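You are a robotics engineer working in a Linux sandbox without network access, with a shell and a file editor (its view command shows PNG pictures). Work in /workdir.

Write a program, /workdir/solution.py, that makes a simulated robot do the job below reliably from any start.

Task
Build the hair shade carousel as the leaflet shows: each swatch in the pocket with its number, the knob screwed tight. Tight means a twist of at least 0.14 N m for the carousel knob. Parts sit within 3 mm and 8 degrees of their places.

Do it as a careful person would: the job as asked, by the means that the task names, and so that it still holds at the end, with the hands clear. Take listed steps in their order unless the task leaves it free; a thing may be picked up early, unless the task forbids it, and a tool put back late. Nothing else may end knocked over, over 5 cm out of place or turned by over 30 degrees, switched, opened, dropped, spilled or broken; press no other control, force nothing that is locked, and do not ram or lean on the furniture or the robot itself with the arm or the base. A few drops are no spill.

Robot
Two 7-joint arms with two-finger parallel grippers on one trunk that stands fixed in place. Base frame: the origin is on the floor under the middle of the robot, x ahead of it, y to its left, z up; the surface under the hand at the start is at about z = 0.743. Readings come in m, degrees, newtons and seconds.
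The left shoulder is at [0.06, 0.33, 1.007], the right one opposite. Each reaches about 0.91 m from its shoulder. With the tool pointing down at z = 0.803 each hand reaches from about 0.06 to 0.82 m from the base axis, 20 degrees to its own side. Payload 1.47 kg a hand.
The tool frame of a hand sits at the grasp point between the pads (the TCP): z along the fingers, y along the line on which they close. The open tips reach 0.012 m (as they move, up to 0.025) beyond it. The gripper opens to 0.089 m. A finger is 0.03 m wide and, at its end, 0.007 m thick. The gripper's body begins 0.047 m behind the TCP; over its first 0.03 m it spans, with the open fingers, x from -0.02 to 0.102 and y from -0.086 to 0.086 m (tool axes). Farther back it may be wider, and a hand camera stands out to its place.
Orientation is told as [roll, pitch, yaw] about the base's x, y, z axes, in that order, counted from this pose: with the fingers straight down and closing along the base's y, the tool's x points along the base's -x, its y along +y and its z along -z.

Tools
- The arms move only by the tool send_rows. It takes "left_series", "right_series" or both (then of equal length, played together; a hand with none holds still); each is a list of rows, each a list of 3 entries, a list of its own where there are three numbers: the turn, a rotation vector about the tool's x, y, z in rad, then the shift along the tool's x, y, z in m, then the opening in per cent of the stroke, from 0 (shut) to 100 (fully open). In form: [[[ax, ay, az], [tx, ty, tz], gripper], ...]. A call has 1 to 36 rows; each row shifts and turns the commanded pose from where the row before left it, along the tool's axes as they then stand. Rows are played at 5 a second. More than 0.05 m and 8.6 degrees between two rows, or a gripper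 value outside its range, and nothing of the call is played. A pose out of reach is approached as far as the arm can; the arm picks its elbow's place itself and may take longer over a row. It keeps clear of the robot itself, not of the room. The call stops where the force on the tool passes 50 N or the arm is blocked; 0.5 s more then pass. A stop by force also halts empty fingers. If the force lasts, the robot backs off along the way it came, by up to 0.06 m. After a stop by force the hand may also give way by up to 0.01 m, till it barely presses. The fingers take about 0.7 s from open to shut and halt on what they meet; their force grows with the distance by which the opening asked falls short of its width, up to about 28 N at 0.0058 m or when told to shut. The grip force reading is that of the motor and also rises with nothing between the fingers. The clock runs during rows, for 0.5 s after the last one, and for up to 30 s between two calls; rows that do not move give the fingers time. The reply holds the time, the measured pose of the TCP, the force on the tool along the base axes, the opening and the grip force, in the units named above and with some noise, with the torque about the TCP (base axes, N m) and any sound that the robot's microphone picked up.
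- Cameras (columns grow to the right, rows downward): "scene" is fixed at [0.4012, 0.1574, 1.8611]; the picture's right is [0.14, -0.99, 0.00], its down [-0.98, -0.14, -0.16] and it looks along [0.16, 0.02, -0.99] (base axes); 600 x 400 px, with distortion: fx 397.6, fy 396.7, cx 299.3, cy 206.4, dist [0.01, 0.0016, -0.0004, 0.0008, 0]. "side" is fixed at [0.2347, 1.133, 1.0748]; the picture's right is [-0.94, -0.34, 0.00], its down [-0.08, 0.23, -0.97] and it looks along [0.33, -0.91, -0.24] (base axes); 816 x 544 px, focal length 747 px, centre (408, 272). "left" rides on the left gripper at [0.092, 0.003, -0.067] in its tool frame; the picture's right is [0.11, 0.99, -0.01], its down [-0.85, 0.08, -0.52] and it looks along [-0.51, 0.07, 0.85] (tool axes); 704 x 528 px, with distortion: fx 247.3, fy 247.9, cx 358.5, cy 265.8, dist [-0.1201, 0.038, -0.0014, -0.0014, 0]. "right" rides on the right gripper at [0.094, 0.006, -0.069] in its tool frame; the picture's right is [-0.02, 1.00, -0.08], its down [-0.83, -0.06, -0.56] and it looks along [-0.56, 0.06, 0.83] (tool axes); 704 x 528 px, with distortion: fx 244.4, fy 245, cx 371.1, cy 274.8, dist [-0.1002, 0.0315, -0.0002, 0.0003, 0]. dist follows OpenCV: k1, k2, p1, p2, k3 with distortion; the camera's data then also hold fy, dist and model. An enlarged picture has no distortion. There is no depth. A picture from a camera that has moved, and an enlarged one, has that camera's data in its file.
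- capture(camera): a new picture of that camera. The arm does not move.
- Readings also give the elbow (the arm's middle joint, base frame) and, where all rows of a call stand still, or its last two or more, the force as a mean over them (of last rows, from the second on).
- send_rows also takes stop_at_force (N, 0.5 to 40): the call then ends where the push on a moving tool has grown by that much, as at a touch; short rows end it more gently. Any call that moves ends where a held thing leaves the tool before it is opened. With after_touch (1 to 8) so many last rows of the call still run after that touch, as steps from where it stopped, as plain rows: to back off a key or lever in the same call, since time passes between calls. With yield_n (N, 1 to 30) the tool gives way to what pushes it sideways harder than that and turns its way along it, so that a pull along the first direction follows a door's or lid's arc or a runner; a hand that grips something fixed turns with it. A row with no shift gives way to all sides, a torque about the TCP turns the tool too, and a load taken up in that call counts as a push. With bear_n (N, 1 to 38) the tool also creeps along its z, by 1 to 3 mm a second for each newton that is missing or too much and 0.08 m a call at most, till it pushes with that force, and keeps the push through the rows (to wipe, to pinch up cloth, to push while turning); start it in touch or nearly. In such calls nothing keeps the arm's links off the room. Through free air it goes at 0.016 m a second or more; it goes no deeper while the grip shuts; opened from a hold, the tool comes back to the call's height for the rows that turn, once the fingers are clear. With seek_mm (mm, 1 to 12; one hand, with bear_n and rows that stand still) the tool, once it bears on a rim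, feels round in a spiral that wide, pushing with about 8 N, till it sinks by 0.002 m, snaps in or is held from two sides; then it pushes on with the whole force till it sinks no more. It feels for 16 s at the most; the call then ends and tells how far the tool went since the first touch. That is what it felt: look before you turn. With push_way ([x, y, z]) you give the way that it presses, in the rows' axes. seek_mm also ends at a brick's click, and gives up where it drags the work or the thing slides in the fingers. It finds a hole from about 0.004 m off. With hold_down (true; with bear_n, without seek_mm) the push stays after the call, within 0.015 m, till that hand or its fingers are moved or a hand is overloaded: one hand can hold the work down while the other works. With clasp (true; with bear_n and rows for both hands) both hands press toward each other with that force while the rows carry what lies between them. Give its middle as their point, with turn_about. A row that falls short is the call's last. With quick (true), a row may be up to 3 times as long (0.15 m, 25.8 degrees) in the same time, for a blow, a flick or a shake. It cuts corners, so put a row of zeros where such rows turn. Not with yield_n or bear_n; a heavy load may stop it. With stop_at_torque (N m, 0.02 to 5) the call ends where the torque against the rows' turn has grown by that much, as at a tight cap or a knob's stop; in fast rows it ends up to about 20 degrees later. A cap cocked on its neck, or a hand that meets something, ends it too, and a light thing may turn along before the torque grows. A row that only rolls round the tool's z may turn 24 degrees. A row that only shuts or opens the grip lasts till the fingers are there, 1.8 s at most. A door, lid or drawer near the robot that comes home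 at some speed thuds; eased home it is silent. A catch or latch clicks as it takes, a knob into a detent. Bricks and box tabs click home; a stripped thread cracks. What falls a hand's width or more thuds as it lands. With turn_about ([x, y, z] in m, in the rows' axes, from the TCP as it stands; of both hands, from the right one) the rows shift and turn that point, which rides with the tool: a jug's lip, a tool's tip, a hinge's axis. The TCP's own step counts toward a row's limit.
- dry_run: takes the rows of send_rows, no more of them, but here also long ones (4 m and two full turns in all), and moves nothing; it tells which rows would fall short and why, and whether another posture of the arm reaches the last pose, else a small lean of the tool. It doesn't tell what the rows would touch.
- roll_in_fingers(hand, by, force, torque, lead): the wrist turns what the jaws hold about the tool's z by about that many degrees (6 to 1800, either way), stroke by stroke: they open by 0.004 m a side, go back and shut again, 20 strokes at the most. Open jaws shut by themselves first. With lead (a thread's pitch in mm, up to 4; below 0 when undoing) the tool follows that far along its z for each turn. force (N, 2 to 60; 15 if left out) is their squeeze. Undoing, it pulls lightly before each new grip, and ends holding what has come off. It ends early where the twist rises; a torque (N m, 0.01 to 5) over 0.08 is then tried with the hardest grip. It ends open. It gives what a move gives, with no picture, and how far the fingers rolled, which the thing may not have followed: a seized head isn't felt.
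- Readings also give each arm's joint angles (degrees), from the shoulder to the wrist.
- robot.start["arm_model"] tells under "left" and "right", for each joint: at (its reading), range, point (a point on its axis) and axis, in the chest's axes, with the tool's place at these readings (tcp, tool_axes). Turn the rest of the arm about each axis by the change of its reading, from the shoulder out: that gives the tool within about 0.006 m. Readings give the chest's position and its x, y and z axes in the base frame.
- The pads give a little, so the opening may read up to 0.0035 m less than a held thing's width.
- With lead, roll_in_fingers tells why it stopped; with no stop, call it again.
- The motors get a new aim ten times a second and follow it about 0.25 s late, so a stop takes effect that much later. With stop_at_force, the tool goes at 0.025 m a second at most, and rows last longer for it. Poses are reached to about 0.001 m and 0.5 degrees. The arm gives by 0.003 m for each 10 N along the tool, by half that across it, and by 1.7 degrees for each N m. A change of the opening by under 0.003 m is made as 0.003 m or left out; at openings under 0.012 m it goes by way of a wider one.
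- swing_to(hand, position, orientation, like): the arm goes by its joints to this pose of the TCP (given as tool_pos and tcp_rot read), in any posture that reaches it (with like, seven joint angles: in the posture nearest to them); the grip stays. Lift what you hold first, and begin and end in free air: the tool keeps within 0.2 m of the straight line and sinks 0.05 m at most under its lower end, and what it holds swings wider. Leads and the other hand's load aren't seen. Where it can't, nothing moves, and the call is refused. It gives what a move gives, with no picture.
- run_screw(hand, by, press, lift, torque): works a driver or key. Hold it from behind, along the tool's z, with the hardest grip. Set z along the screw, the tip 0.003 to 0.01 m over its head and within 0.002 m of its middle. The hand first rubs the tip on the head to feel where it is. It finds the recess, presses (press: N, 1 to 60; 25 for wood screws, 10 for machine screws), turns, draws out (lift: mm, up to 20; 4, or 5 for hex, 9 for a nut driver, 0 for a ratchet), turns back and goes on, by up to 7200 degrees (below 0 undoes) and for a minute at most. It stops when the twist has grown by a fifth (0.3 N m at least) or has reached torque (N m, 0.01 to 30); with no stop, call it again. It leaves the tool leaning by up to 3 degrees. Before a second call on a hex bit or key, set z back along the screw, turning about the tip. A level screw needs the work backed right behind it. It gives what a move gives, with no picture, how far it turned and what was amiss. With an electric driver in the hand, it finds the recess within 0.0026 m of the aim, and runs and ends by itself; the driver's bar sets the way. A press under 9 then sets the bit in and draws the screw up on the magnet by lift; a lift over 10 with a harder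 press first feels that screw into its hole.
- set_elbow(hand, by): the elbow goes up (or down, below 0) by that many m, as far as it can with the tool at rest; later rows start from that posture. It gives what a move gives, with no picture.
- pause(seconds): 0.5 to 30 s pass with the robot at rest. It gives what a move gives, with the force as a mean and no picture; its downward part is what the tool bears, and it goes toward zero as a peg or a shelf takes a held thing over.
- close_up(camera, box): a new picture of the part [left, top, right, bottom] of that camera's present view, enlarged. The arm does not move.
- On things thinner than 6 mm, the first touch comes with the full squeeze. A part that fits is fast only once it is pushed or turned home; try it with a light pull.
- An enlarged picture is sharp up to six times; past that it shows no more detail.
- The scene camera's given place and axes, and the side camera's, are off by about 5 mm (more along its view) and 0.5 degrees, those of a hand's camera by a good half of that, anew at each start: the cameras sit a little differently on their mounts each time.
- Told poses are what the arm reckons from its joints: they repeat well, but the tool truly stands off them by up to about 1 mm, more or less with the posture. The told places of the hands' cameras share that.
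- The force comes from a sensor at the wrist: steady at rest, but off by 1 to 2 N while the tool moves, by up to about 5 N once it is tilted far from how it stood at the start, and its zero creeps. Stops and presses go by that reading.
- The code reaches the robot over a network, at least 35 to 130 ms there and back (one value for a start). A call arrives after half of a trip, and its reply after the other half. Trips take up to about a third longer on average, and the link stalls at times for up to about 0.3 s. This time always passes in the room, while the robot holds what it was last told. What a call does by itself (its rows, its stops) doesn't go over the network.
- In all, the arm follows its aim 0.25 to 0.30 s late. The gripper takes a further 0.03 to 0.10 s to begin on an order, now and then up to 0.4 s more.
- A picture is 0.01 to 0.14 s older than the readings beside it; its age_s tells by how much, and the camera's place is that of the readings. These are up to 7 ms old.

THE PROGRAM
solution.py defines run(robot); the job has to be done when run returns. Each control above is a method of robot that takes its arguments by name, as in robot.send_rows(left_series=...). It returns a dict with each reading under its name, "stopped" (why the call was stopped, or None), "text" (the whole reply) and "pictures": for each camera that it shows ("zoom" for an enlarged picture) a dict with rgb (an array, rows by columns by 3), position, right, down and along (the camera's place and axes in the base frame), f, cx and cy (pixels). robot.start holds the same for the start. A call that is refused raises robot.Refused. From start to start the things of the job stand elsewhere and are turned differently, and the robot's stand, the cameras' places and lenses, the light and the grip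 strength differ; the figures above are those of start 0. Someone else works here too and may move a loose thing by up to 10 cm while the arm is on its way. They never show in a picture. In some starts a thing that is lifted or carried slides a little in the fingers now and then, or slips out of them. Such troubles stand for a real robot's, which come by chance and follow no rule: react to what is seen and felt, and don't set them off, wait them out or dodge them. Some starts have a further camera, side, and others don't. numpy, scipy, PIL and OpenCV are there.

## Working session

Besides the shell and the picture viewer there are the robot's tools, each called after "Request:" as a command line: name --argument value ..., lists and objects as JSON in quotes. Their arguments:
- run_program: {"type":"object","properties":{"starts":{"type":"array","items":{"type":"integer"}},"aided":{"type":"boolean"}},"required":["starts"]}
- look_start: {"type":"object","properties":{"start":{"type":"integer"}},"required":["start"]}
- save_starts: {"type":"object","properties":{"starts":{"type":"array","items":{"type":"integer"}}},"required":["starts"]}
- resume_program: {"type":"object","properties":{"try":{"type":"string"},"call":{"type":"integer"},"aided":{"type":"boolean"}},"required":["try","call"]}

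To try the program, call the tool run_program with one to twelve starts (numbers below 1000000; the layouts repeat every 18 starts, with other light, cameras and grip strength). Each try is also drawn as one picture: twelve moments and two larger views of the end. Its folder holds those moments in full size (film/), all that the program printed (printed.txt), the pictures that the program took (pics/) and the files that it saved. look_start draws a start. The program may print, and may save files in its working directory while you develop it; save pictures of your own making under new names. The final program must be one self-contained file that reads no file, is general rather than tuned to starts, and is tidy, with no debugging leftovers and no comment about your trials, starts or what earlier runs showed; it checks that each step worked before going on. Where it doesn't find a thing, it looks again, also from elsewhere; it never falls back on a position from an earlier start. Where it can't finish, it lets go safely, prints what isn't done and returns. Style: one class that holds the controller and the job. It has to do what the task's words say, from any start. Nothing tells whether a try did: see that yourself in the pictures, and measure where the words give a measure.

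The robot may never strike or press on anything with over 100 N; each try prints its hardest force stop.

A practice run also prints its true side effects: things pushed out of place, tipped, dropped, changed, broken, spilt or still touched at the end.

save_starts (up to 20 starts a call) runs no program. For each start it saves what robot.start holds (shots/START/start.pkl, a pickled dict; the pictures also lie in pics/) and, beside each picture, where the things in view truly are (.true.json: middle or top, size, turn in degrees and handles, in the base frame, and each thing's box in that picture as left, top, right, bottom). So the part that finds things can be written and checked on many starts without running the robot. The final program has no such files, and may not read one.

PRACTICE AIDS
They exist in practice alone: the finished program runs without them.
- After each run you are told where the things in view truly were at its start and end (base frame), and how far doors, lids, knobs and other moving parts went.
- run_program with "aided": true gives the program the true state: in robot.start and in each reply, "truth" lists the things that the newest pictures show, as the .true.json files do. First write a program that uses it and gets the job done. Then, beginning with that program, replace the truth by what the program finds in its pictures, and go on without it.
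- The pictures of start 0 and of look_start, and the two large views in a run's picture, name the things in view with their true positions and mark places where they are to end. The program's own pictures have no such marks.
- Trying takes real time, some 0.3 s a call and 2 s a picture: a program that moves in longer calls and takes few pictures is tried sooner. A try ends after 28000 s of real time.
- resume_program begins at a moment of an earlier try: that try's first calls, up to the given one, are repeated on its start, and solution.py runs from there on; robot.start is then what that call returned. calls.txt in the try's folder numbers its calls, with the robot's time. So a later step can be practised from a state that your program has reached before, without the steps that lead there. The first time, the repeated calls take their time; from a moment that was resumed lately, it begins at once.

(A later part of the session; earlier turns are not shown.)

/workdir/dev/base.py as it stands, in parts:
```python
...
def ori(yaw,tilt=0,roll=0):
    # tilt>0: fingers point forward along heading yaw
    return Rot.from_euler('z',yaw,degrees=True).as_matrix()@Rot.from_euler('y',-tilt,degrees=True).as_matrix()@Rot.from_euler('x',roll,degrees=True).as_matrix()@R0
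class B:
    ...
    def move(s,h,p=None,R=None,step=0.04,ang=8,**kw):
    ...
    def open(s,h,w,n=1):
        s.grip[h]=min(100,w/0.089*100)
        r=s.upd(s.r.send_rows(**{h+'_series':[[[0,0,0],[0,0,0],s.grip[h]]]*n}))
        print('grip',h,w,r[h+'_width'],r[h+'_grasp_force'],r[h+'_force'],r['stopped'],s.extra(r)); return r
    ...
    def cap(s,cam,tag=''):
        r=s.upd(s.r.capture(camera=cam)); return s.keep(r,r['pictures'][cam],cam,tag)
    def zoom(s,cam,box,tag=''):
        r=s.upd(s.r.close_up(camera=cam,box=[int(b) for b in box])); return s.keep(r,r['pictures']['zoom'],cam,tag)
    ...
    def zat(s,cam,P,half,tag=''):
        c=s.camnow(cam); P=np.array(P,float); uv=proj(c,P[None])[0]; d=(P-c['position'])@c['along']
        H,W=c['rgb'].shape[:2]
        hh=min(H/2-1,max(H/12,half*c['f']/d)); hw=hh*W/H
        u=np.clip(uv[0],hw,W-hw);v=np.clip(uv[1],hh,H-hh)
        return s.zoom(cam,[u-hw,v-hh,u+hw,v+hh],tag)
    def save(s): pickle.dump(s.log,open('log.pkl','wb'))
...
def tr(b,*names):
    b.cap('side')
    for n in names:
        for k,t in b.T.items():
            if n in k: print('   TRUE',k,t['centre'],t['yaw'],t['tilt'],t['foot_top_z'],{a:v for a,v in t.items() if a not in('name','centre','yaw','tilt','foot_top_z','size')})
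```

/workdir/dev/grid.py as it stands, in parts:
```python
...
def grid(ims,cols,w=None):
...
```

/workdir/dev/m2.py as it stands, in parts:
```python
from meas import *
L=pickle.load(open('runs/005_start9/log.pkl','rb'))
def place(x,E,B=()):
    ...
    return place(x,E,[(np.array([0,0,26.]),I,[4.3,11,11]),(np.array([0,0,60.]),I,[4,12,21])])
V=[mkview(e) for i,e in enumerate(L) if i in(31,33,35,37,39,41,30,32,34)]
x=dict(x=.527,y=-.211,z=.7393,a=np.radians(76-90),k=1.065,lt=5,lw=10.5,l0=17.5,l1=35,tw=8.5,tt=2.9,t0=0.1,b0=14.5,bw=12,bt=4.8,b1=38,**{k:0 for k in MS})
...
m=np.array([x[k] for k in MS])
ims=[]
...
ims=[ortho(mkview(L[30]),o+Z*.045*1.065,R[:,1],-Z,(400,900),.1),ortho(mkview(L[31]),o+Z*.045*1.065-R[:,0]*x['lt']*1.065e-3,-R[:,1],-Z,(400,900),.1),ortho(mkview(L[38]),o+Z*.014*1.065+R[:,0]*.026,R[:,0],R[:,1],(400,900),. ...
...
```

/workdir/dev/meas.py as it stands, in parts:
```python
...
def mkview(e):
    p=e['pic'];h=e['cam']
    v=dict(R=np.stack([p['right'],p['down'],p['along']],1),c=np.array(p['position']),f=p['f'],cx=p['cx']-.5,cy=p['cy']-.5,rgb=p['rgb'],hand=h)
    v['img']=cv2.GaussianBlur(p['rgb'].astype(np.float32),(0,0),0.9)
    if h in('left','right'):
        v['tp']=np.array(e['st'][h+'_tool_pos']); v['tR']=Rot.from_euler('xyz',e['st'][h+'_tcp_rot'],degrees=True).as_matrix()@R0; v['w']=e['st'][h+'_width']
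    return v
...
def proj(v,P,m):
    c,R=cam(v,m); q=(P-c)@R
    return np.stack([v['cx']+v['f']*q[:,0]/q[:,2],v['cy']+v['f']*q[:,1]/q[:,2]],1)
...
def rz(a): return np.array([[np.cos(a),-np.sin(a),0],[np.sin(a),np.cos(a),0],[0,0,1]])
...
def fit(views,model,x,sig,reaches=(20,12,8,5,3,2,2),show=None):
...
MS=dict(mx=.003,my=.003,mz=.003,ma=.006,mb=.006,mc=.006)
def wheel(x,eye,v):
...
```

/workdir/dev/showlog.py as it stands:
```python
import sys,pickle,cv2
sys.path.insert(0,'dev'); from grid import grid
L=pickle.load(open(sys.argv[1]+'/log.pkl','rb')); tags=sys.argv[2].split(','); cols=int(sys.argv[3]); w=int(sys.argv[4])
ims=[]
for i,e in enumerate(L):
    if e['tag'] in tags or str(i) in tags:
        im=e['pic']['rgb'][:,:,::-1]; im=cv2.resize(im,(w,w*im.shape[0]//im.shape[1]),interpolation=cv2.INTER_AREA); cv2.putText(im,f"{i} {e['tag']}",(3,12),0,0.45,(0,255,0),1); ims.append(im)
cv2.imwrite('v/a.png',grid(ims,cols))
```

View /workdir/v/a.png

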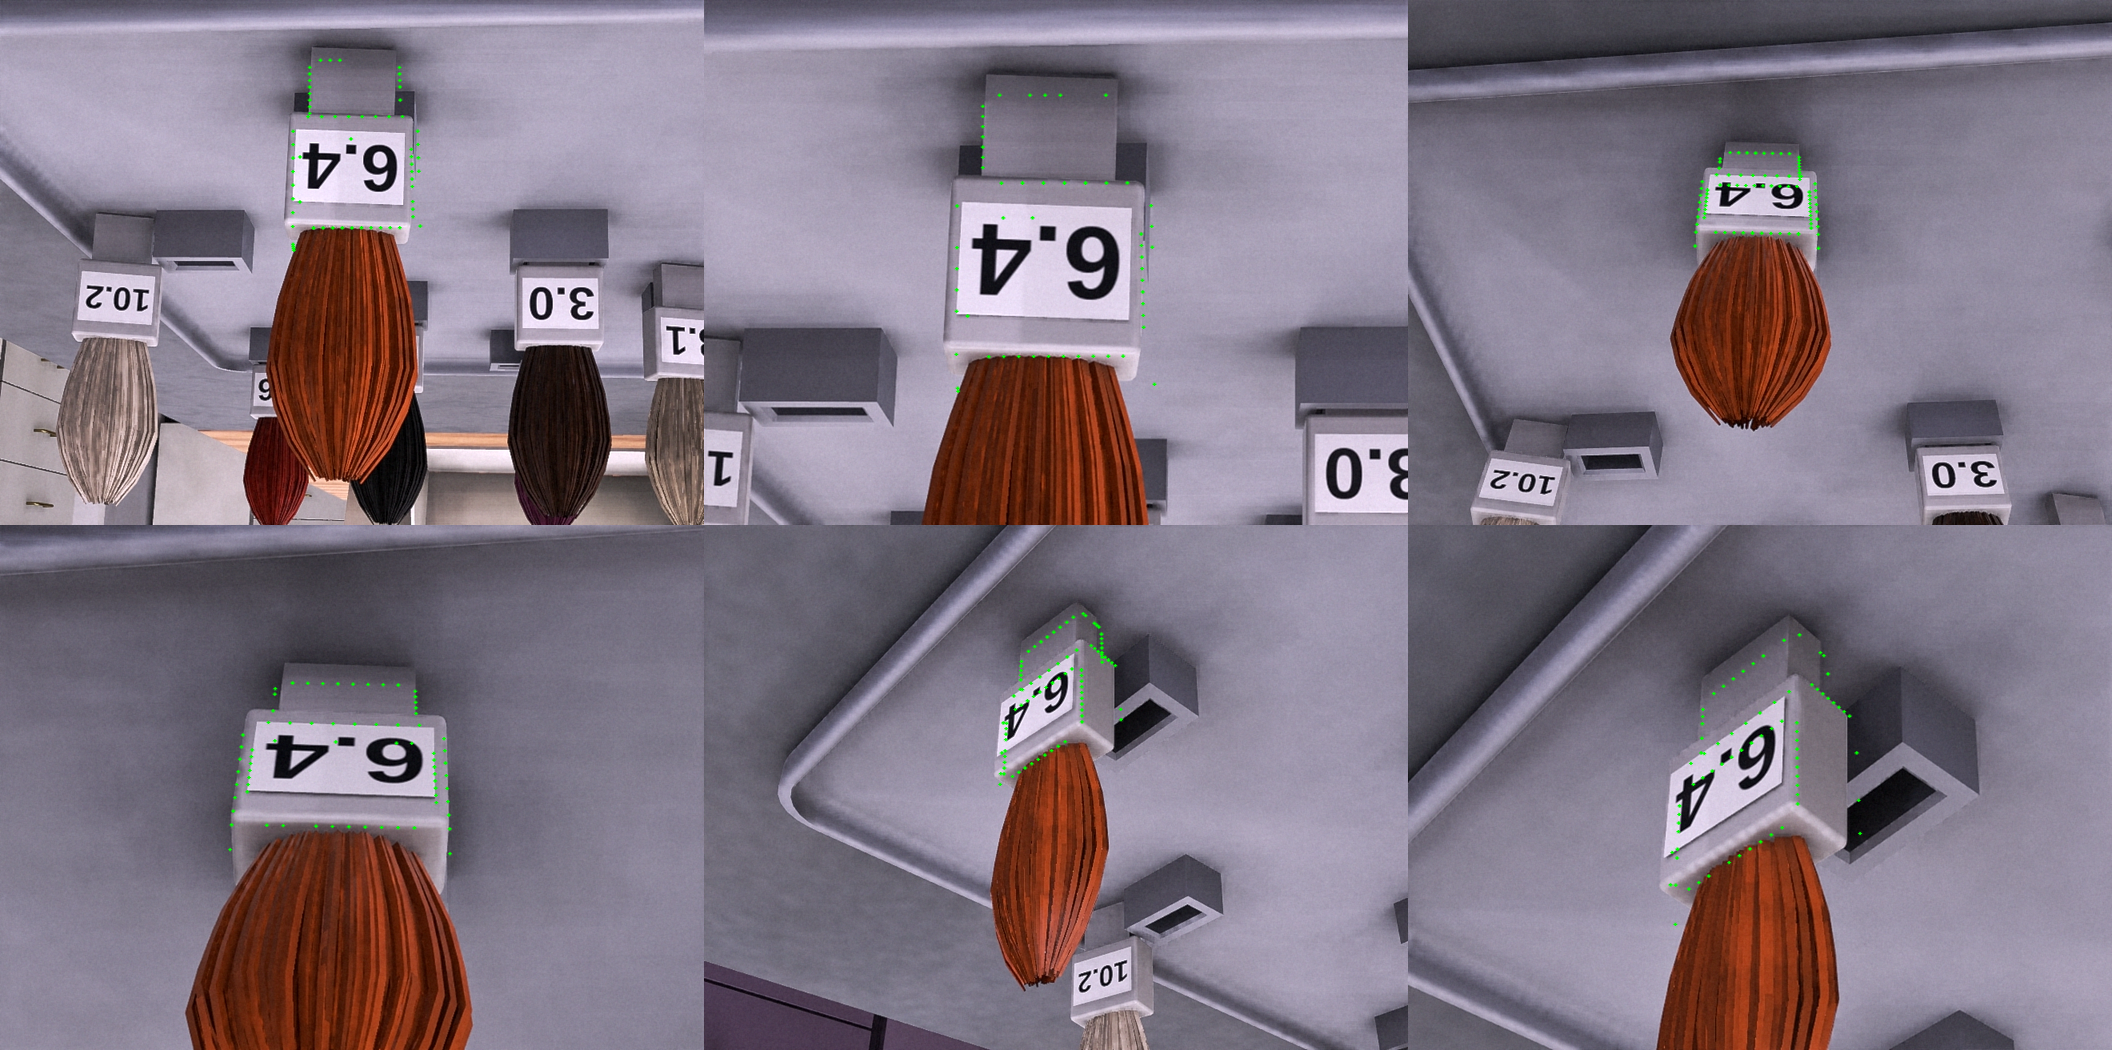

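```bash
cd /workdir; cat > dev/e4.py <<'E'
def view(b,h,P,yaw,tilt,dist,off=0):
    R=ori(yaw,tilt); c=np.array([0.093,0.004,-0.068]); a=np.radians(33-off); al=np.array([-np.sin(a),0,np.cos(a)])
    return b.move(h,np.array(P)-R@(c+dist*al),R)
def run(robot):
    b=B(robot); L='left'; Rr='right'
    try:
        b.move(L,[0.35,0.55,1.0],ori(200)); b.cap('scene'); b.cap('side')
        robot.start['pictures']={'right':b.cap('right'),'side':b.cap('side')}; robot.start.update({k:b.st[k] for k in('right_tool_pos','right_tcp_rot')})
        T=dict(b.T); W=np.array(T['shade wheel']['centre']); k=.935e-3
        b.move(Rr,[0.45,-0.1,1.0],ori(-120))
        b.zoom(Rr,[0,0,704,528],'full')
        for yaw,tilt,d,off in((-40,0,.25,25),(-130,-25,.24,5),(-130,10,.2,22),(-220,0,.25,20),(-150,-10,.35,20)):
            view(b,Rr,W,yaw,tilt,d,off); b.zat(Rr,W,0.115,'wheel')
        b.move(Rr,[0.45,-0.1,1.0],ori(-60))
        for n in 'black brown purple red orange gold beige cream'.split():
            t=T[n+' hair swatch']; S=np.array(t['centre'])-[0,0,.014]; y0=(t['yaw']%180)-90
            for yaw,tilt,d,off in((y0-25,20,.19,0),(y0+5,25,.2,0)):
                view(b,Rr,S,yaw,tilt,d,off); b.zat(Rr,S,0.02,n)
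        b.move(Rr,[0.45,-0.1,1.0],ori(-90)); b.move(Rr,[0.5,-0.1,1.0],ori(-170))
        t=T['brown hair swatch']; S=np.array(t['centre']); y0=(t['yaw']%180)-90; z0=t['foot_top_z'][0]
        R=ori(y0-180,-10); G=np.array([*S[:2],z0+0.022])-0.025*R[:,2]
        b.open(Rr,0.036); b.move(Rr,G+[0,0,0.08],R); b.move(Rr,G,R,0.02); b.open(Rr,0); b.zat(Rr,S-[0,0,0.01],0.02,'held'); tr(b,'brown')
        b.move(Rr,G+[0,0,0.1],R,0.02)
        for dr,dt in((0,0),(1.2,0),(-1.2,0),(2,0),(-2,0),(0,1.5),(0,-2.5),(0,0)):
            a=b.T['shade wheel']['yaw']+270+45; W=np.array(b.T['shade wheel']['centre']); u=np.array([np.cos(np.radians(a)),np.sin(np.radians(a)),0]); v=np.array([-u[1],u[0],0])
            P=np.array([*W[:2],T['shade wheel']['foot_top_z'][0]+6.2*k])+u*(59.5*k+dr/1000)+v*dt/1000
            R=ori((a+220)%180-220,-10); G=P+[0,0,0.022]-0.025*R[:,2]
            b.move(Rr,G+[0,0,0.05],R); b.move(Rr,G+[0,0,0.02],R); b.zat(Rr,P+[0,0,0.025],0.02,'hover')
            b.move(Rr,G+[0,0,-0.003],R,0.001,stop_at_force=4); tr(b,'brown','wheel')
            if (dr,dt)==(0,0): b.zat('side',P+[0,0,.02],0.03,'side')
        b.open(Rr,0.031); tr(b,'brown','wheel'); b.zat(Rr,P+[0,0,0.025],0.02,'hover'); b.move(Rr,G+[0,0,0.1],R,0.01); tr(b,'brown','wheel'); b.zat('side',P+[0,0,.02],0.03,'side')
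    finally: b.save()
E
cat dev/base.py dev/e4.py > solution.py
```

```text
(no output)
```

Request:
resume_program --try "004_start0" --call 75 --aided true

```text
start 0: the program ran to its end; ended at 377 s after 107 calls; force stops 0; side effects: none; picture: runs/006_start0/film.png
truly, at the start (base frame, m): carousel foot middle [0.56, 0.232, 0.781], turned 13.0 degrees; bearing ring middle [0.532, 0.614, 0.753], turned -144.0 degrees; shade wheel middle [0.672, 0.587, 0.764], turned -171.0 degrees; black hair swatch middle [0.599, -0.182, 0.786], turned 102.0 degrees; brown hair swatch middle [0.523, -0.051, 0.786], turned -75.0 degrees; purple hair swatch middle [0.61, -0.017, 0.786], turned 84.0 degrees; red hair swatch middle [0.564, -0.092, 0.786], turned 99.0 degrees; orange hair swatch middle [0.62, -0.114, 0.786], turned 122.0 degrees; gold hair swatch middle [0.681, -0.048, 0.786], turned 99.0 degrees; beige hair swatch middle [0.52, -0.144, 0.786], turned 95.0 degrees; cream hair swatch middle [0.727, -0.128, 0.786], turned 104.0 degrees; carousel knob middle [0.595, 0.495, 0.758], turned 15.0 degrees; swatch tray middle [0.615, -0.087, 0.752], turned -78.0 degrees
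truly, at the end (base frame, m): carousel foot middle [0.419, 0.151, 0.781], turned 6.0 degrees; bearing ring middle [0.419, 0.151, 0.77], turned -145.0 degrees; shade wheel middle [0.419, 0.151, 0.791], turned -177.0 degrees; black hair swatch middle [0.599, -0.182, 0.786], turned 102.0 degrees; brown hair swatch middle [0.376, 0.189, 0.819], turned 48.0 degrees; purple hair swatch middle [0.61, -0.017, 0.786], turned 84.0 degrees; red hair swatch middle [0.564, -0.092, 0.786], turned 99.0 degrees; orange hair swatch middle [0.62, -0.114, 0.786], turned 122.0 degrees; gold hair swatch middle [0.681, -0.048, 0.786], turned 99.0 degrees; beige hair swatch middle [0.52, -0.144, 0.786], turned 95.0 degrees; cream hair swatch middle [0.727, -0.128, 0.786], turned 104.0 degrees; carousel knob middle [0.419, 0.151, 0.818], turned -114.0 degrees; carousel tray middle [0.647, 0.587, 0.75], turned -64.0 degrees; swatch tray middle [0.615, -0.087, 0.752], turned -78.0 degrees
 [0.3826 0.1872 0.8774] err [-0.1 -0.4  0.3] [ 0.4  0.2 -0. ] None F [0.3, 0.1, -0.1] M [-0.02, 0.01, 0.03] w 0.0241 J [15.2, 43.6, 53.1, 89.3, -26.7, 62.0, -66.3] {}
move right [0.3826 0.1872 0.8474] err [-0.1  0.1 -0.2] [-0.27 -0.1  -0.2 ] None F [0.0, 0.1, 0.3] M [-0.02, -0.05, 0.02] w 0.0241 J [15.8, 45.3, 51.3, 91.6, -28.7, 57.6, -65.6] {}
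move right [0.3826 0.1872 0.8244] err [ 0.6  0.7 14.1] [-0.27 -0.1  -0.2 ] stopped in row 12 (right hand): the force on the tool changed by as much as was asked; the commanded pose now lies on the row's line, as far along as the tool got F [0.5, -0.2, 1.1] M [-0.03, 0.0, 0.04] w 0.0241 J [16.3, 46.1, 50.7, 91.6, -29.2, 56.8, -65.5] {'stopped in row 12 (right hand)': "the force on the tool changed by as much as was asked; the commanded pose now lies on the row's line, as far along as the tool got"}
   TRUE brown hair swatch [0.379, 0.192, 0.831] 49.0 4 [0.793, 0.87] {}
   TRUE shade wheel [0.419, 0.151, 0.791] -176.0 1 [0.774, 0.809] {}
move right [0.3803 0.1847 0.8774] err [-0.5 -0.3  0.6] [0.07 0.1  0.2 ] None F [0.2, 0.3, -0.1] M [-0.04, 0.0, 0.02] w 0.0241 J [14.8, 42.7, 53.2, 90.5, -26.4, 61.4, -67.0] {}
move right [0.3803 0.1847 0.8474] err [ 0.   0.2 -0.2] [0.07 0.1  0.2 ] None F [0.4, -0.2, 0.2] M [0.02, 0.02, 0.02] w 0.0241 J [15.7, 45.0, 51.3, 91.9, -28.1, 57.9, -66.5] {}
move right [0.3803 0.1847 0.8244] err [ 1.5 -0.6 11.8] [-0.05  0.    0.3 ] stopped in row 14 (right hand): the force on the tool changed by as much as was asked; the commanded pose now lies on the row's line, as far along as the tool got F [0.4, -0.5, 0.7] M [0.0, 0.02, 0.02] w 0.0241 J [16.0, 45.7, 50.5, 92.4, -28.7, 56.6, -66.4] {'stopped in row 14 (right hand)': "the force on the tool changed by as much as was asked; the commanded pose now lies on the row's line, as far along as the tool got"}
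   TRUE brown hair swatch [0.377, 0.188, 0.829] 49.0 4 [0.79, 0.867] {}
   TRUE shade wheel [0.419, 0.151, 0.791] -176.0 1 [0.772, 0.81] {}
grip right 0.031 0.0307 0.1 [0.4, -0.1, 0.2] None {}
   TRUE brown hair swatch [0.375, 0.189, 0.819] 48.0 1 [0.78, 0.858] {}
   TRUE shade wheel [0.419, 0.151, 0.791] -177.0 0 [0.775, 0.807] {}
move right [0.3803 0.1847 0.9274] err [-0.2  0.6  0.2] [-0.15 -0.    0.3 ] None F [0.5, 0.1, 0.3] M [-0.02, 0.02, 0.02] w 0.0307 J [14.8, 39.3, 54.7, 86.7, -23.3, 67.1, -68.1] {}
   TRUE brown hair swatch [0.376, 0.189, 0.819] 48.0 0 [0.781, 0.857] {}
   TRUE shade wheel [0.419, 0.151, 0.791] -177.0 0 [0.775, 0.807] {}
```

Request:
save_starts --starts '[18,19,20,32,36,50,1000,1001]'

```text
shots/18: start.pkl, pics/000_scene.true.json, pics/000_right.true.json, pics/000_left.true.json, pics/000_side.true.json
shots/19: start.pkl, pics/000_scene.true.json, pics/000_right.true.json, pics/000_left.true.json, pics/000_side.true.json
shots/20: start.pkl, pics/000_scene.true.json, pics/000_right.true.json, pics/000_left.true.json, pics/000_side.true.json
shots/32: start.pkl, pics/000_scene.true.json, pics/000_right.true.json, pics/000_left.true.json, pics/000_side.true.json
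shots/36: start.pkl, pics/000_scene.true.json, pics/000_right.true.json, pics/000_left.true.json, pics/000_side.true.json
shots/50: start.pkl, pics/000_scene.true.json, pics/000_right.true.json, pics/000_left.true.json, pics/000_side.true.json
shots/1000: start.pkl, pics/000_scene.true.json, pics/000_right.true.json, pics/000_left.true.json, pics/000_side.true.json
shots/1001: start.pkl, pics/000_scene.true.json, pics/000_right.true.json, pics/000_left.true.json, pics/000_side.true.json
```

```bash
cd /workdir; sed 's/ J \[.*//; s/: the force.*got//' runs/006_start0/printed.txt | tail -52 | grep -v '0.8774\]\|0.8474\]' | cut -c1-200; python3 dev/showlog.py runs/006_start0 hover,side,held,full 4 440; python3 - <<'E'
import json,glob
for s in (0,18,36,1,19,14,32,50,1000,1001):
    T={}
    for f in glob.glob(f'shots/{s}/pics/*.true.json'):
        for t in json.load(open(f))['things']: T[t['name']]=t
    print(s,T['shade wheel']['size'][0],T['carousel foot']['foot_top_z'][0],[(n.split()[0 if 'hair' in n else 1],*t['centre'][:2],int(t['yaw']),t['tilt']) for n,t in T.items() if n[:3] in 'car bea sha bla bro gol'])
E
```

```text
grip right 0.036 0.036 0.1 [-0.1, -0.1, -0.1] None {}
move right [ 0.5188 -0.0521  0.8736] err [0.1 0.  0.4] [-0.03 -0.2   0.2 ] None F [-0.2, -0.1, 0.2] M [0.01, -0.05, 0.02] w 0.036
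move right [ 0.5188 -0.0521  0.7936] err [-0.2 -0.2 -0.2] [-0.12  0.2   0.1 ] None F [-0.2, -0.4, 0.0] M [0.05, -0.05, 0.03] w 0.036
grip right 0 0.0241 27.4 [-0.3, -0.1, -0.1] None {}
   TRUE brown hair swatch [0.523, -0.051, 0.786] -75.0 0 [0.748, 0.824] {}
move right [ 0.5188 -0.0521  0.8936] err [ 0.4 -0.2  0.8] [ 0.03 -0.1  -0.2 ] None F [-0.3, 0.1, 0.1] M [-0.01, -0.06, 0.02] w 0.0241
move right [0.3821 0.1876 0.8244] err [-0.3  0.4 11.9] [-0.08  0.1  -0.1 ] stopped in row 15 (right hand) F [-0.8, 1.4, 1.7] M [0.05, 0.08, 0.03] w 0.0241
   TRUE brown hair swatch [0.379, 0.191, 0.829] 47.0 0 [0.791, 0.867] {}
   TRUE shade wheel [0.42, 0.151, 0.791] -178.0 1 [0.772, 0.81] {}
move right [0.3816 0.1868 0.8244] err [-0.1  1.1  0.9] [ 0.1  0.2 -0. ] None F [-1.9, 1.8, 2.1] M [-0.03, 0.1, 0.03] w 0.0241
   TRUE brown hair swatch [0.378, 0.191, 0.818] 48.0 0 [0.78, 0.856] {}
   TRUE shade wheel [0.42, 0.151, 0.791] -178.0 1 [0.773, 0.81] {}
move right [0.3834 0.1852 0.8244] err [-0.2  0.1  2.6] [ 0.28 -0.1   0.1 ] stopped in row 21 (right hand) F [-0.8, 0.7, 0.2] M [0.08, 0.05, 0.01] w 0.0241
   TRUE brown hair swatch [0.379, 0.189, 0.82] 47.0 3 [0.781, 0.858] {}
   TRUE shade wheel [0.42, 0.151, 0.791] -178.0 0 [0.775, 0.807] {}
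move right [0.381  0.1873 0.8244] err [ 0.3  0.7 13.3] [0.08 0.2  0.1 ] stopped in row 12 (right hand) F [0.2, 0.0, 0.9] M [-0.01, 0.0, 0.03] w 0.0241
   TRUE brown hair swatch [0.377, 0.192, 0.83] 47.0 5 [0.792, 0.869] {}
   TRUE shade wheel [0.42, 0.151, 0.791] -177.0 2 [0.771, 0.811] {}
move right [0.3834 0.184  0.8244] err [0.3 0.1 5.5] [0.18 0.2  0.1 ] stopped in row 20 (right hand) F [-0.4, 0.0, 0.5] M [-0.03, -0.04, 0.0] w 0.0241
   TRUE brown hair swatch [0.379, 0.188, 0.823] 48.0 5 [0.784, 0.861] {}
   TRUE shade wheel [0.42, 0.151, 0.791] -177.0 0 [0.775, 0.807] {}
move right [0.3809 0.1842 0.8244] err [ 0.7 -0.6  4.8] [ 0.02 -0.2  -0.1 ] stopped in row 21 (right hand) F [0.7, 0.4, 0.9] M [0.0, -0.01, 0.05] w 0.0241
   TRUE brown hair swatch [0.377, 0.188, 0.822] 48.0 4 [0.783, 0.86] {}
   TRUE shade wheel [0.419, 0.151, 0.791] -177.0 0 [0.775, 0.807] {}
move right [0.3826 0.1872 0.8244] err [ 0.6  0.7 14.1] [-0.27 -0.1  -0.2 ] stopped in row 12 (right hand) F [0.5, -0.2, 1.1] M [-0.03, 0.0, 0.04] w 0.0241
   TRUE brown hair swatch [0.379, 0.192, 0.831] 49.0 4 [0.793, 0.87] {}
   TRUE shade wheel [0.419, 0.151, 0.791] -176.0 1 [0.774, 0.809] {}
move right [0.3803 0.1847 0.8244] err [ 1.5 -0.6 11.8] [-0.05  0.    0.3 ] stopped in row 14 (right hand) F [0.4, -0.5, 0.7] M [0.0, 0.02, 0.02] w 0.0241
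   TRUE brown hair swatch [0.377, 0.188, 0.829] 49.0 4 [0.79, 0.867] {}
   TRUE shade wheel [0.419, 0.151, 0.791] -176.0 1 [0.772, 0.81] {}
grip right 0.031 0.0307 0.1 [0.4, -0.1, 0.2] None {}
   TRUE brown hair swatch [0.375, 0.189, 0.819] 48.0 1 [0.78, 0.858] {}
   TRUE shade wheel [0.419, 0.151, 0.791] -177.0 0 [0.775, 0.807] {}
move right [0.3803 0.1847 0.9274] err [-0.2  0.6  0.2] [-0.15 -0.    0.3 ] None F [0.5, 0.1, 0.3] M [-0.02, 0.02, 0.02] w 0.0307
   TRUE brown hair swatch [0.376, 0.189, 0.819] 48.0 0 [0.781, 0.857] {}
   TRUE shade wheel [0.419, 0.151, 0.791] -177.0 0 [0.775, 0.807] {}
0 0.187 0.743 [('foot', 0.56, 0.232, 13, 0), ('ring', 0.532, 0.614, -144, 0), ('wheel', 0.672, 0.587, -171, 0), ('black', 0.599, -0.182, 102, 0), ('brown', 0.523, -0.051, -75, 0), ('gold', 0.681, -0.048, 99, 0), ('knob', 0.595, 0.495, 15, 0)]
18 0.187 0.743 [('foot', 0.56, 0.232, 13, 0), ('ring', 0.532, 0.614, -144, 0), ('wheel', 0.672, 0.587, -171, 0), ('black', 0.599, -0.182, 102, 0), ('brown', 0.523, -0.051, -75, 0), ('gold', 0.681, -0.048, 99, 0), ('knob', 0.595, 0.495, 15, 0)]
36 0.187 0.743 [('foot', 0.56, 0.232, 13, 0), ('ring', 0.532, 0.614, -144, 0), ('wheel', 0.672, 0.587, -171, 0), ('black', 0.599, -0.182, 102, 0), ('brown', 0.523, -0.051, -75, 0), ('gold', 0.681, -0.048, 99, 0), ('knob', 0.595, 0.495, 15, 0)]
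1 0.187 0.746 [('foot', 0.552, 0.086, 8, 0), ('ring', 0.502, 0.517, 147, 0), ('wheel', 0.656, 0.484, -8, 0), ('black', 0.595, -0.143, -72, 0), ('brown', 0.749, -0.202, -65, 0), ('gold', 0.543, -0.226, -78, 0), ('knob', 0.559, 0.407, -166, 0)]
19 0.187 0.746 [('foot', 0.552, 0.086, 8, 0), ('ring', 0.502, 0.517, 147, 0), ('wheel', 0.656, 0.484, -8, 0), ('black', 0.595, -0.143, -72, 0), ('brown', 0.749, -0.202, -65, 0), ('gold', 0.543, -0.226, -78, 0), ('knob', 0.559, 0.407, -166, 0)]
14 0.205 0.746 [('foot', 0.715, 0.116, 93, 0), ('ring', 0.564, 0.402, 67, 0), ('wheel', 0.723, 0.375, -20, 0), ('black', 0.645, -0.163, -94, 0), ('brown', 0.832, -0.353, -110, 0), ('gold', 0.82, -0.216, 74, 0), ('knob', 0.61, 0.29, 172, 0)]
32 0.205 0.746 [('foot', 0.715, 0.116, 93, 0), ('ring', 0.564, 0.402, 67, 0), ('wheel', 0.723, 0.375, -20, 0), ('black', 0.645, -0.163, -94, 0), ('brown', 0.832, -0.353, -110, 0), ('gold', 0.82, -0.216, 74, 0), ('knob', 0.61, 0.29, 172, 0)]
50 0.205 0.746 [('foot', 0.715, 0.116, 93, 0), ('ring', 0.564, 0.402, 67, 0), ('wheel', 0.723, 0.375, -20, 0), ('black', 0.645, -0.163, -94, 0), ('brown', 0.832, -0.353, -110, 0), ('gold', 0.82, -0.216, 74, 0), ('knob', 0.61, 0.29, 172, 0)]
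1000 0.185 0.745 [('foot', 0.61, 0.131, 33, 0), ('ring', 0.626, 0.594, 68, 0), ('wheel', 0.732, 0.532, 39, 0), ('black', 0.59, -0.076, -113, 0), ('brown', 0.693, -0.142, -90, 0), ('gold', 0.621, -0.169, 86, 0), ('knob', 0.551, 0.496, 29, 0)]
1001 0.195 0.738 [('foot', 0.664, 0.099, -38, 0), ('ring', 0.594, 0.479, 24, 0), ('wheel', 0.714, 0.415, 137, 0), ('black', 0.722, -0.159, -91, 0), ('brown', 0.678, -0.122, 77, 0), ('gold', 0.588, -0.217, 68, 0), ('knob', 0.542, 0.387, -42, 0)]
```

View /workdir/v/a.png

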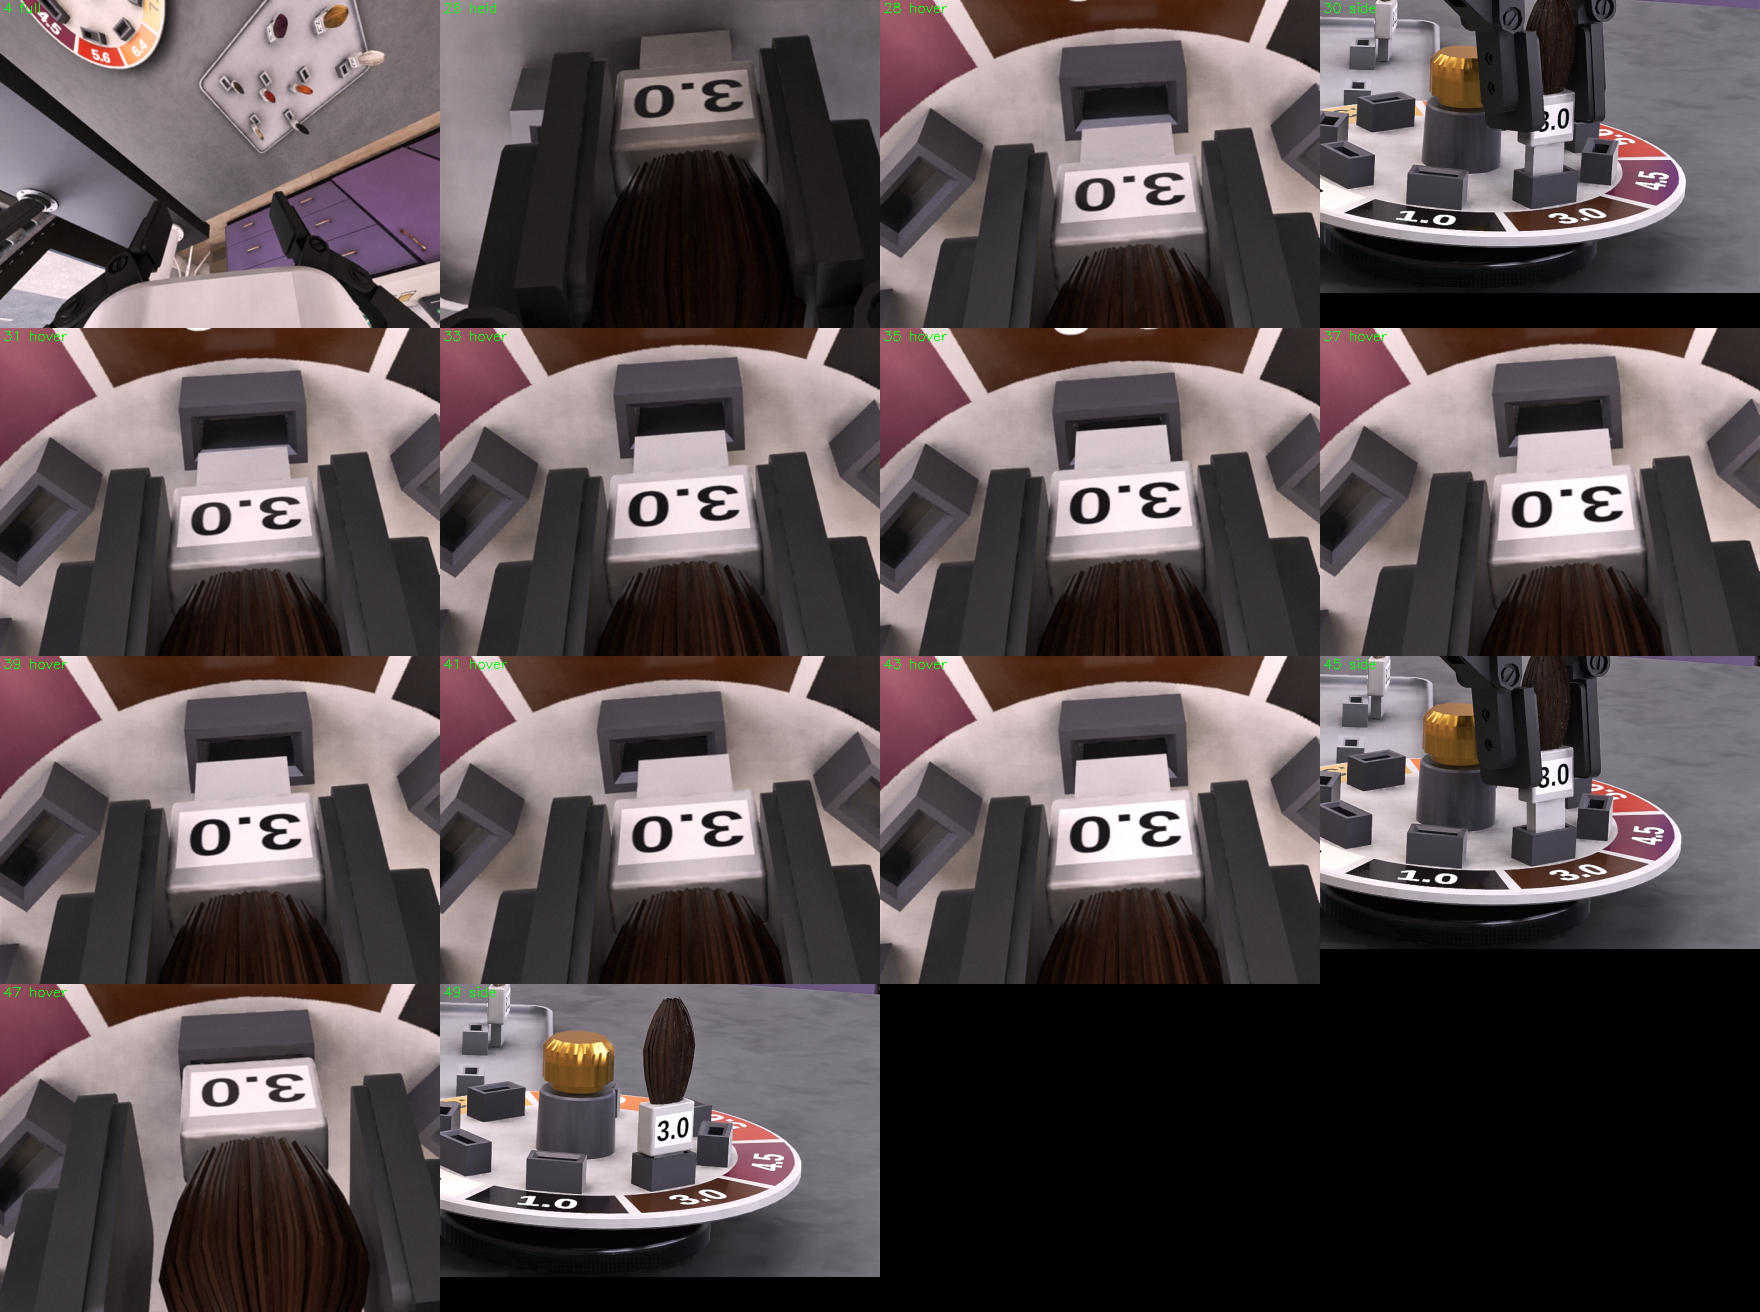

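View /workdir/runs/006_start0/film.png

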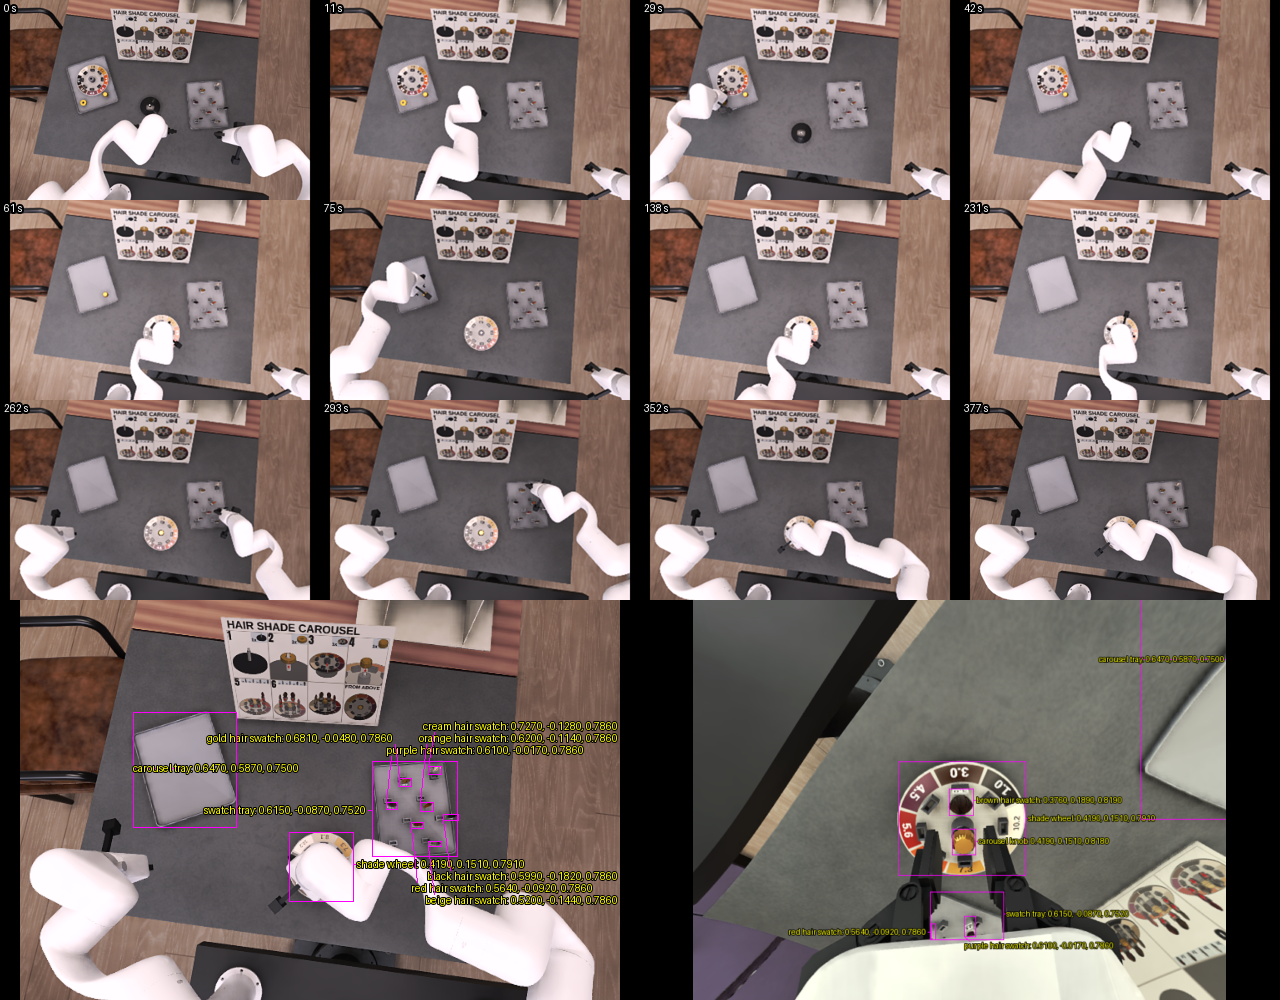

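```bash
cd /workdir; cat > dev/m3.py <<'E'
from meas import *
exec(open('dev/m2.py').read().split("V=[mkview")[0].replace('005_start9','006_start0'))
V=[mkview(e) for e in L if e['tag']=='wheel']
def wheel2(x,eye,v):
    E,B=wheel(x,eye,v); return E[:-56],B
x=dict(x=.419,y=.1515,z=.775,a=np.radians(-179+270),k=.935,gap=1.955,gap2=2.665,tw=0,ro=96.62,ri=72.14,zd=6.2,rp=59.52,pw=11.97,pt=7.1,zp=19.8,rb=6.2,zh=34,rh=17,ch=1.2,**{k:0 for k in MS})
x=fit(V,wheel2,x,dict(x=.003,y=.003,z=.003,a=.05,k=.02,**MS),(20,12,8,5,3,2,2)); m={k:x[k] for k in MS}; K=x['k']
N='black brown purple red orange gold beige cream'.split(); T={t['name']:t for e in L[:3] for t in e['truth']}
M=np.array(list(m.values()))
def ortho(v,o,ax,ay,n,res,gr=True):
    g=np.stack(np.meshgrid(np.arange(n[0])-n[0]/2,np.arange(n[1])-n[1]/2),-1).reshape(-1,2)*res*K*1e-3
    uv=proj(v,o+g[:,:1]*ax+g[:,1:]*ay,M).astype(np.float32).reshape(n[1],n[0],2)
    im=cv2.remap(v['rgb'][:,:,::-1],uv[...,0],uv[...,1],cv2.INTER_CUBIC)
    if gr:
      for i in range(0,n[0],50):
        for j in range(0,n[1],50): cv2.circle(im,(i,j),1,(0,255,0),-1)
    return im
X=[];Z=np.array([0,0,1.]);ims=[]
for n in N:
    t=T[n+' hair swatch']; V=[mkview(e) for e in L if e['tag']==n]
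    x=dict(x=t['centre'][0],y=t['centre'][1],z=.7474,a=np.radians(t['yaw']%180-90),lt=4.95,lw=10.2,l0=17.8,l1=34.3,tw=8.3,tt=2.9,t0=0.1,b0=14.3,bw=11.8,bt=4.7,b1=38,**m)
    x=fit(V,sw,x,dict(x=.001,y=.001,z=.001,a=.02),(12,8,5))
    x=fit(V,sw,x,{**dict(x=.001,y=.001,z=.001,a=.02),**{k:.7 for k in 'lw l0 l1 tw tt b0 bw b1'.split()}},(6,4,3,2,2)); X.append(x)
    R=rz(x['a']);o=np.array([x['x'],x['y'],x['z']])
    ims.append(ortho(V[1],o+Z*.025*K-R[:,0]*x['lt']*K*1e-3,-R[:,1],-Z,(300,500),.1))
    pickle.dump([ortho(v,o+Z*(x['l0']+x['l1'])/2e3*K-R[:,0]*x['lt']*K*1e-3,-R[:,1],-Z,(1200,1000),.02,False) for v in V],open(f'dev/lab_{n}.pkl','wb'))
print({k:round(float(np.median([x[k] for x in X])),3) for k in 'z lw l0 l1 tw tt b0 bw b1'.split()})
cv2.imwrite('v/a.png',grid(ims,4))
E
python3 dev/m3.py | cut -c1-260
```

```text
n [341, 342, 329, 336, 337] med [0.16, 0.13, 0.23, 0.19, 0.15]
x=0.41909±2e-05 y=0.15162±1e-05 z=0.77501±0.0001 a=1.5906±0.0004 k=0.9375±0.0007 mx=0.0010737±0.0001 my=-0.0033418±6e-05 mz=-0.0052185±8e-05 ma=0.0013117±0.0003 mb=0.00045197±0.0002 mc=-0.0028352±0.0003Traceback (most recent call last):
  File "/workdir/dev/m3.py", line 22, in <module>
    x=fit(V,sw,x,dict(x=.001,y=.001,z=.001,a=.02),(12,8,5))
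  File "/workdir/dev/meas.py", line 49, in fit
    eye=cam(v,M(x))[0]; E,boxes=model(x,eye,v)
                                ~~~~~^^^^^^^^^
  File "<string>", line 7, in sw
KeyError: 'k'
```

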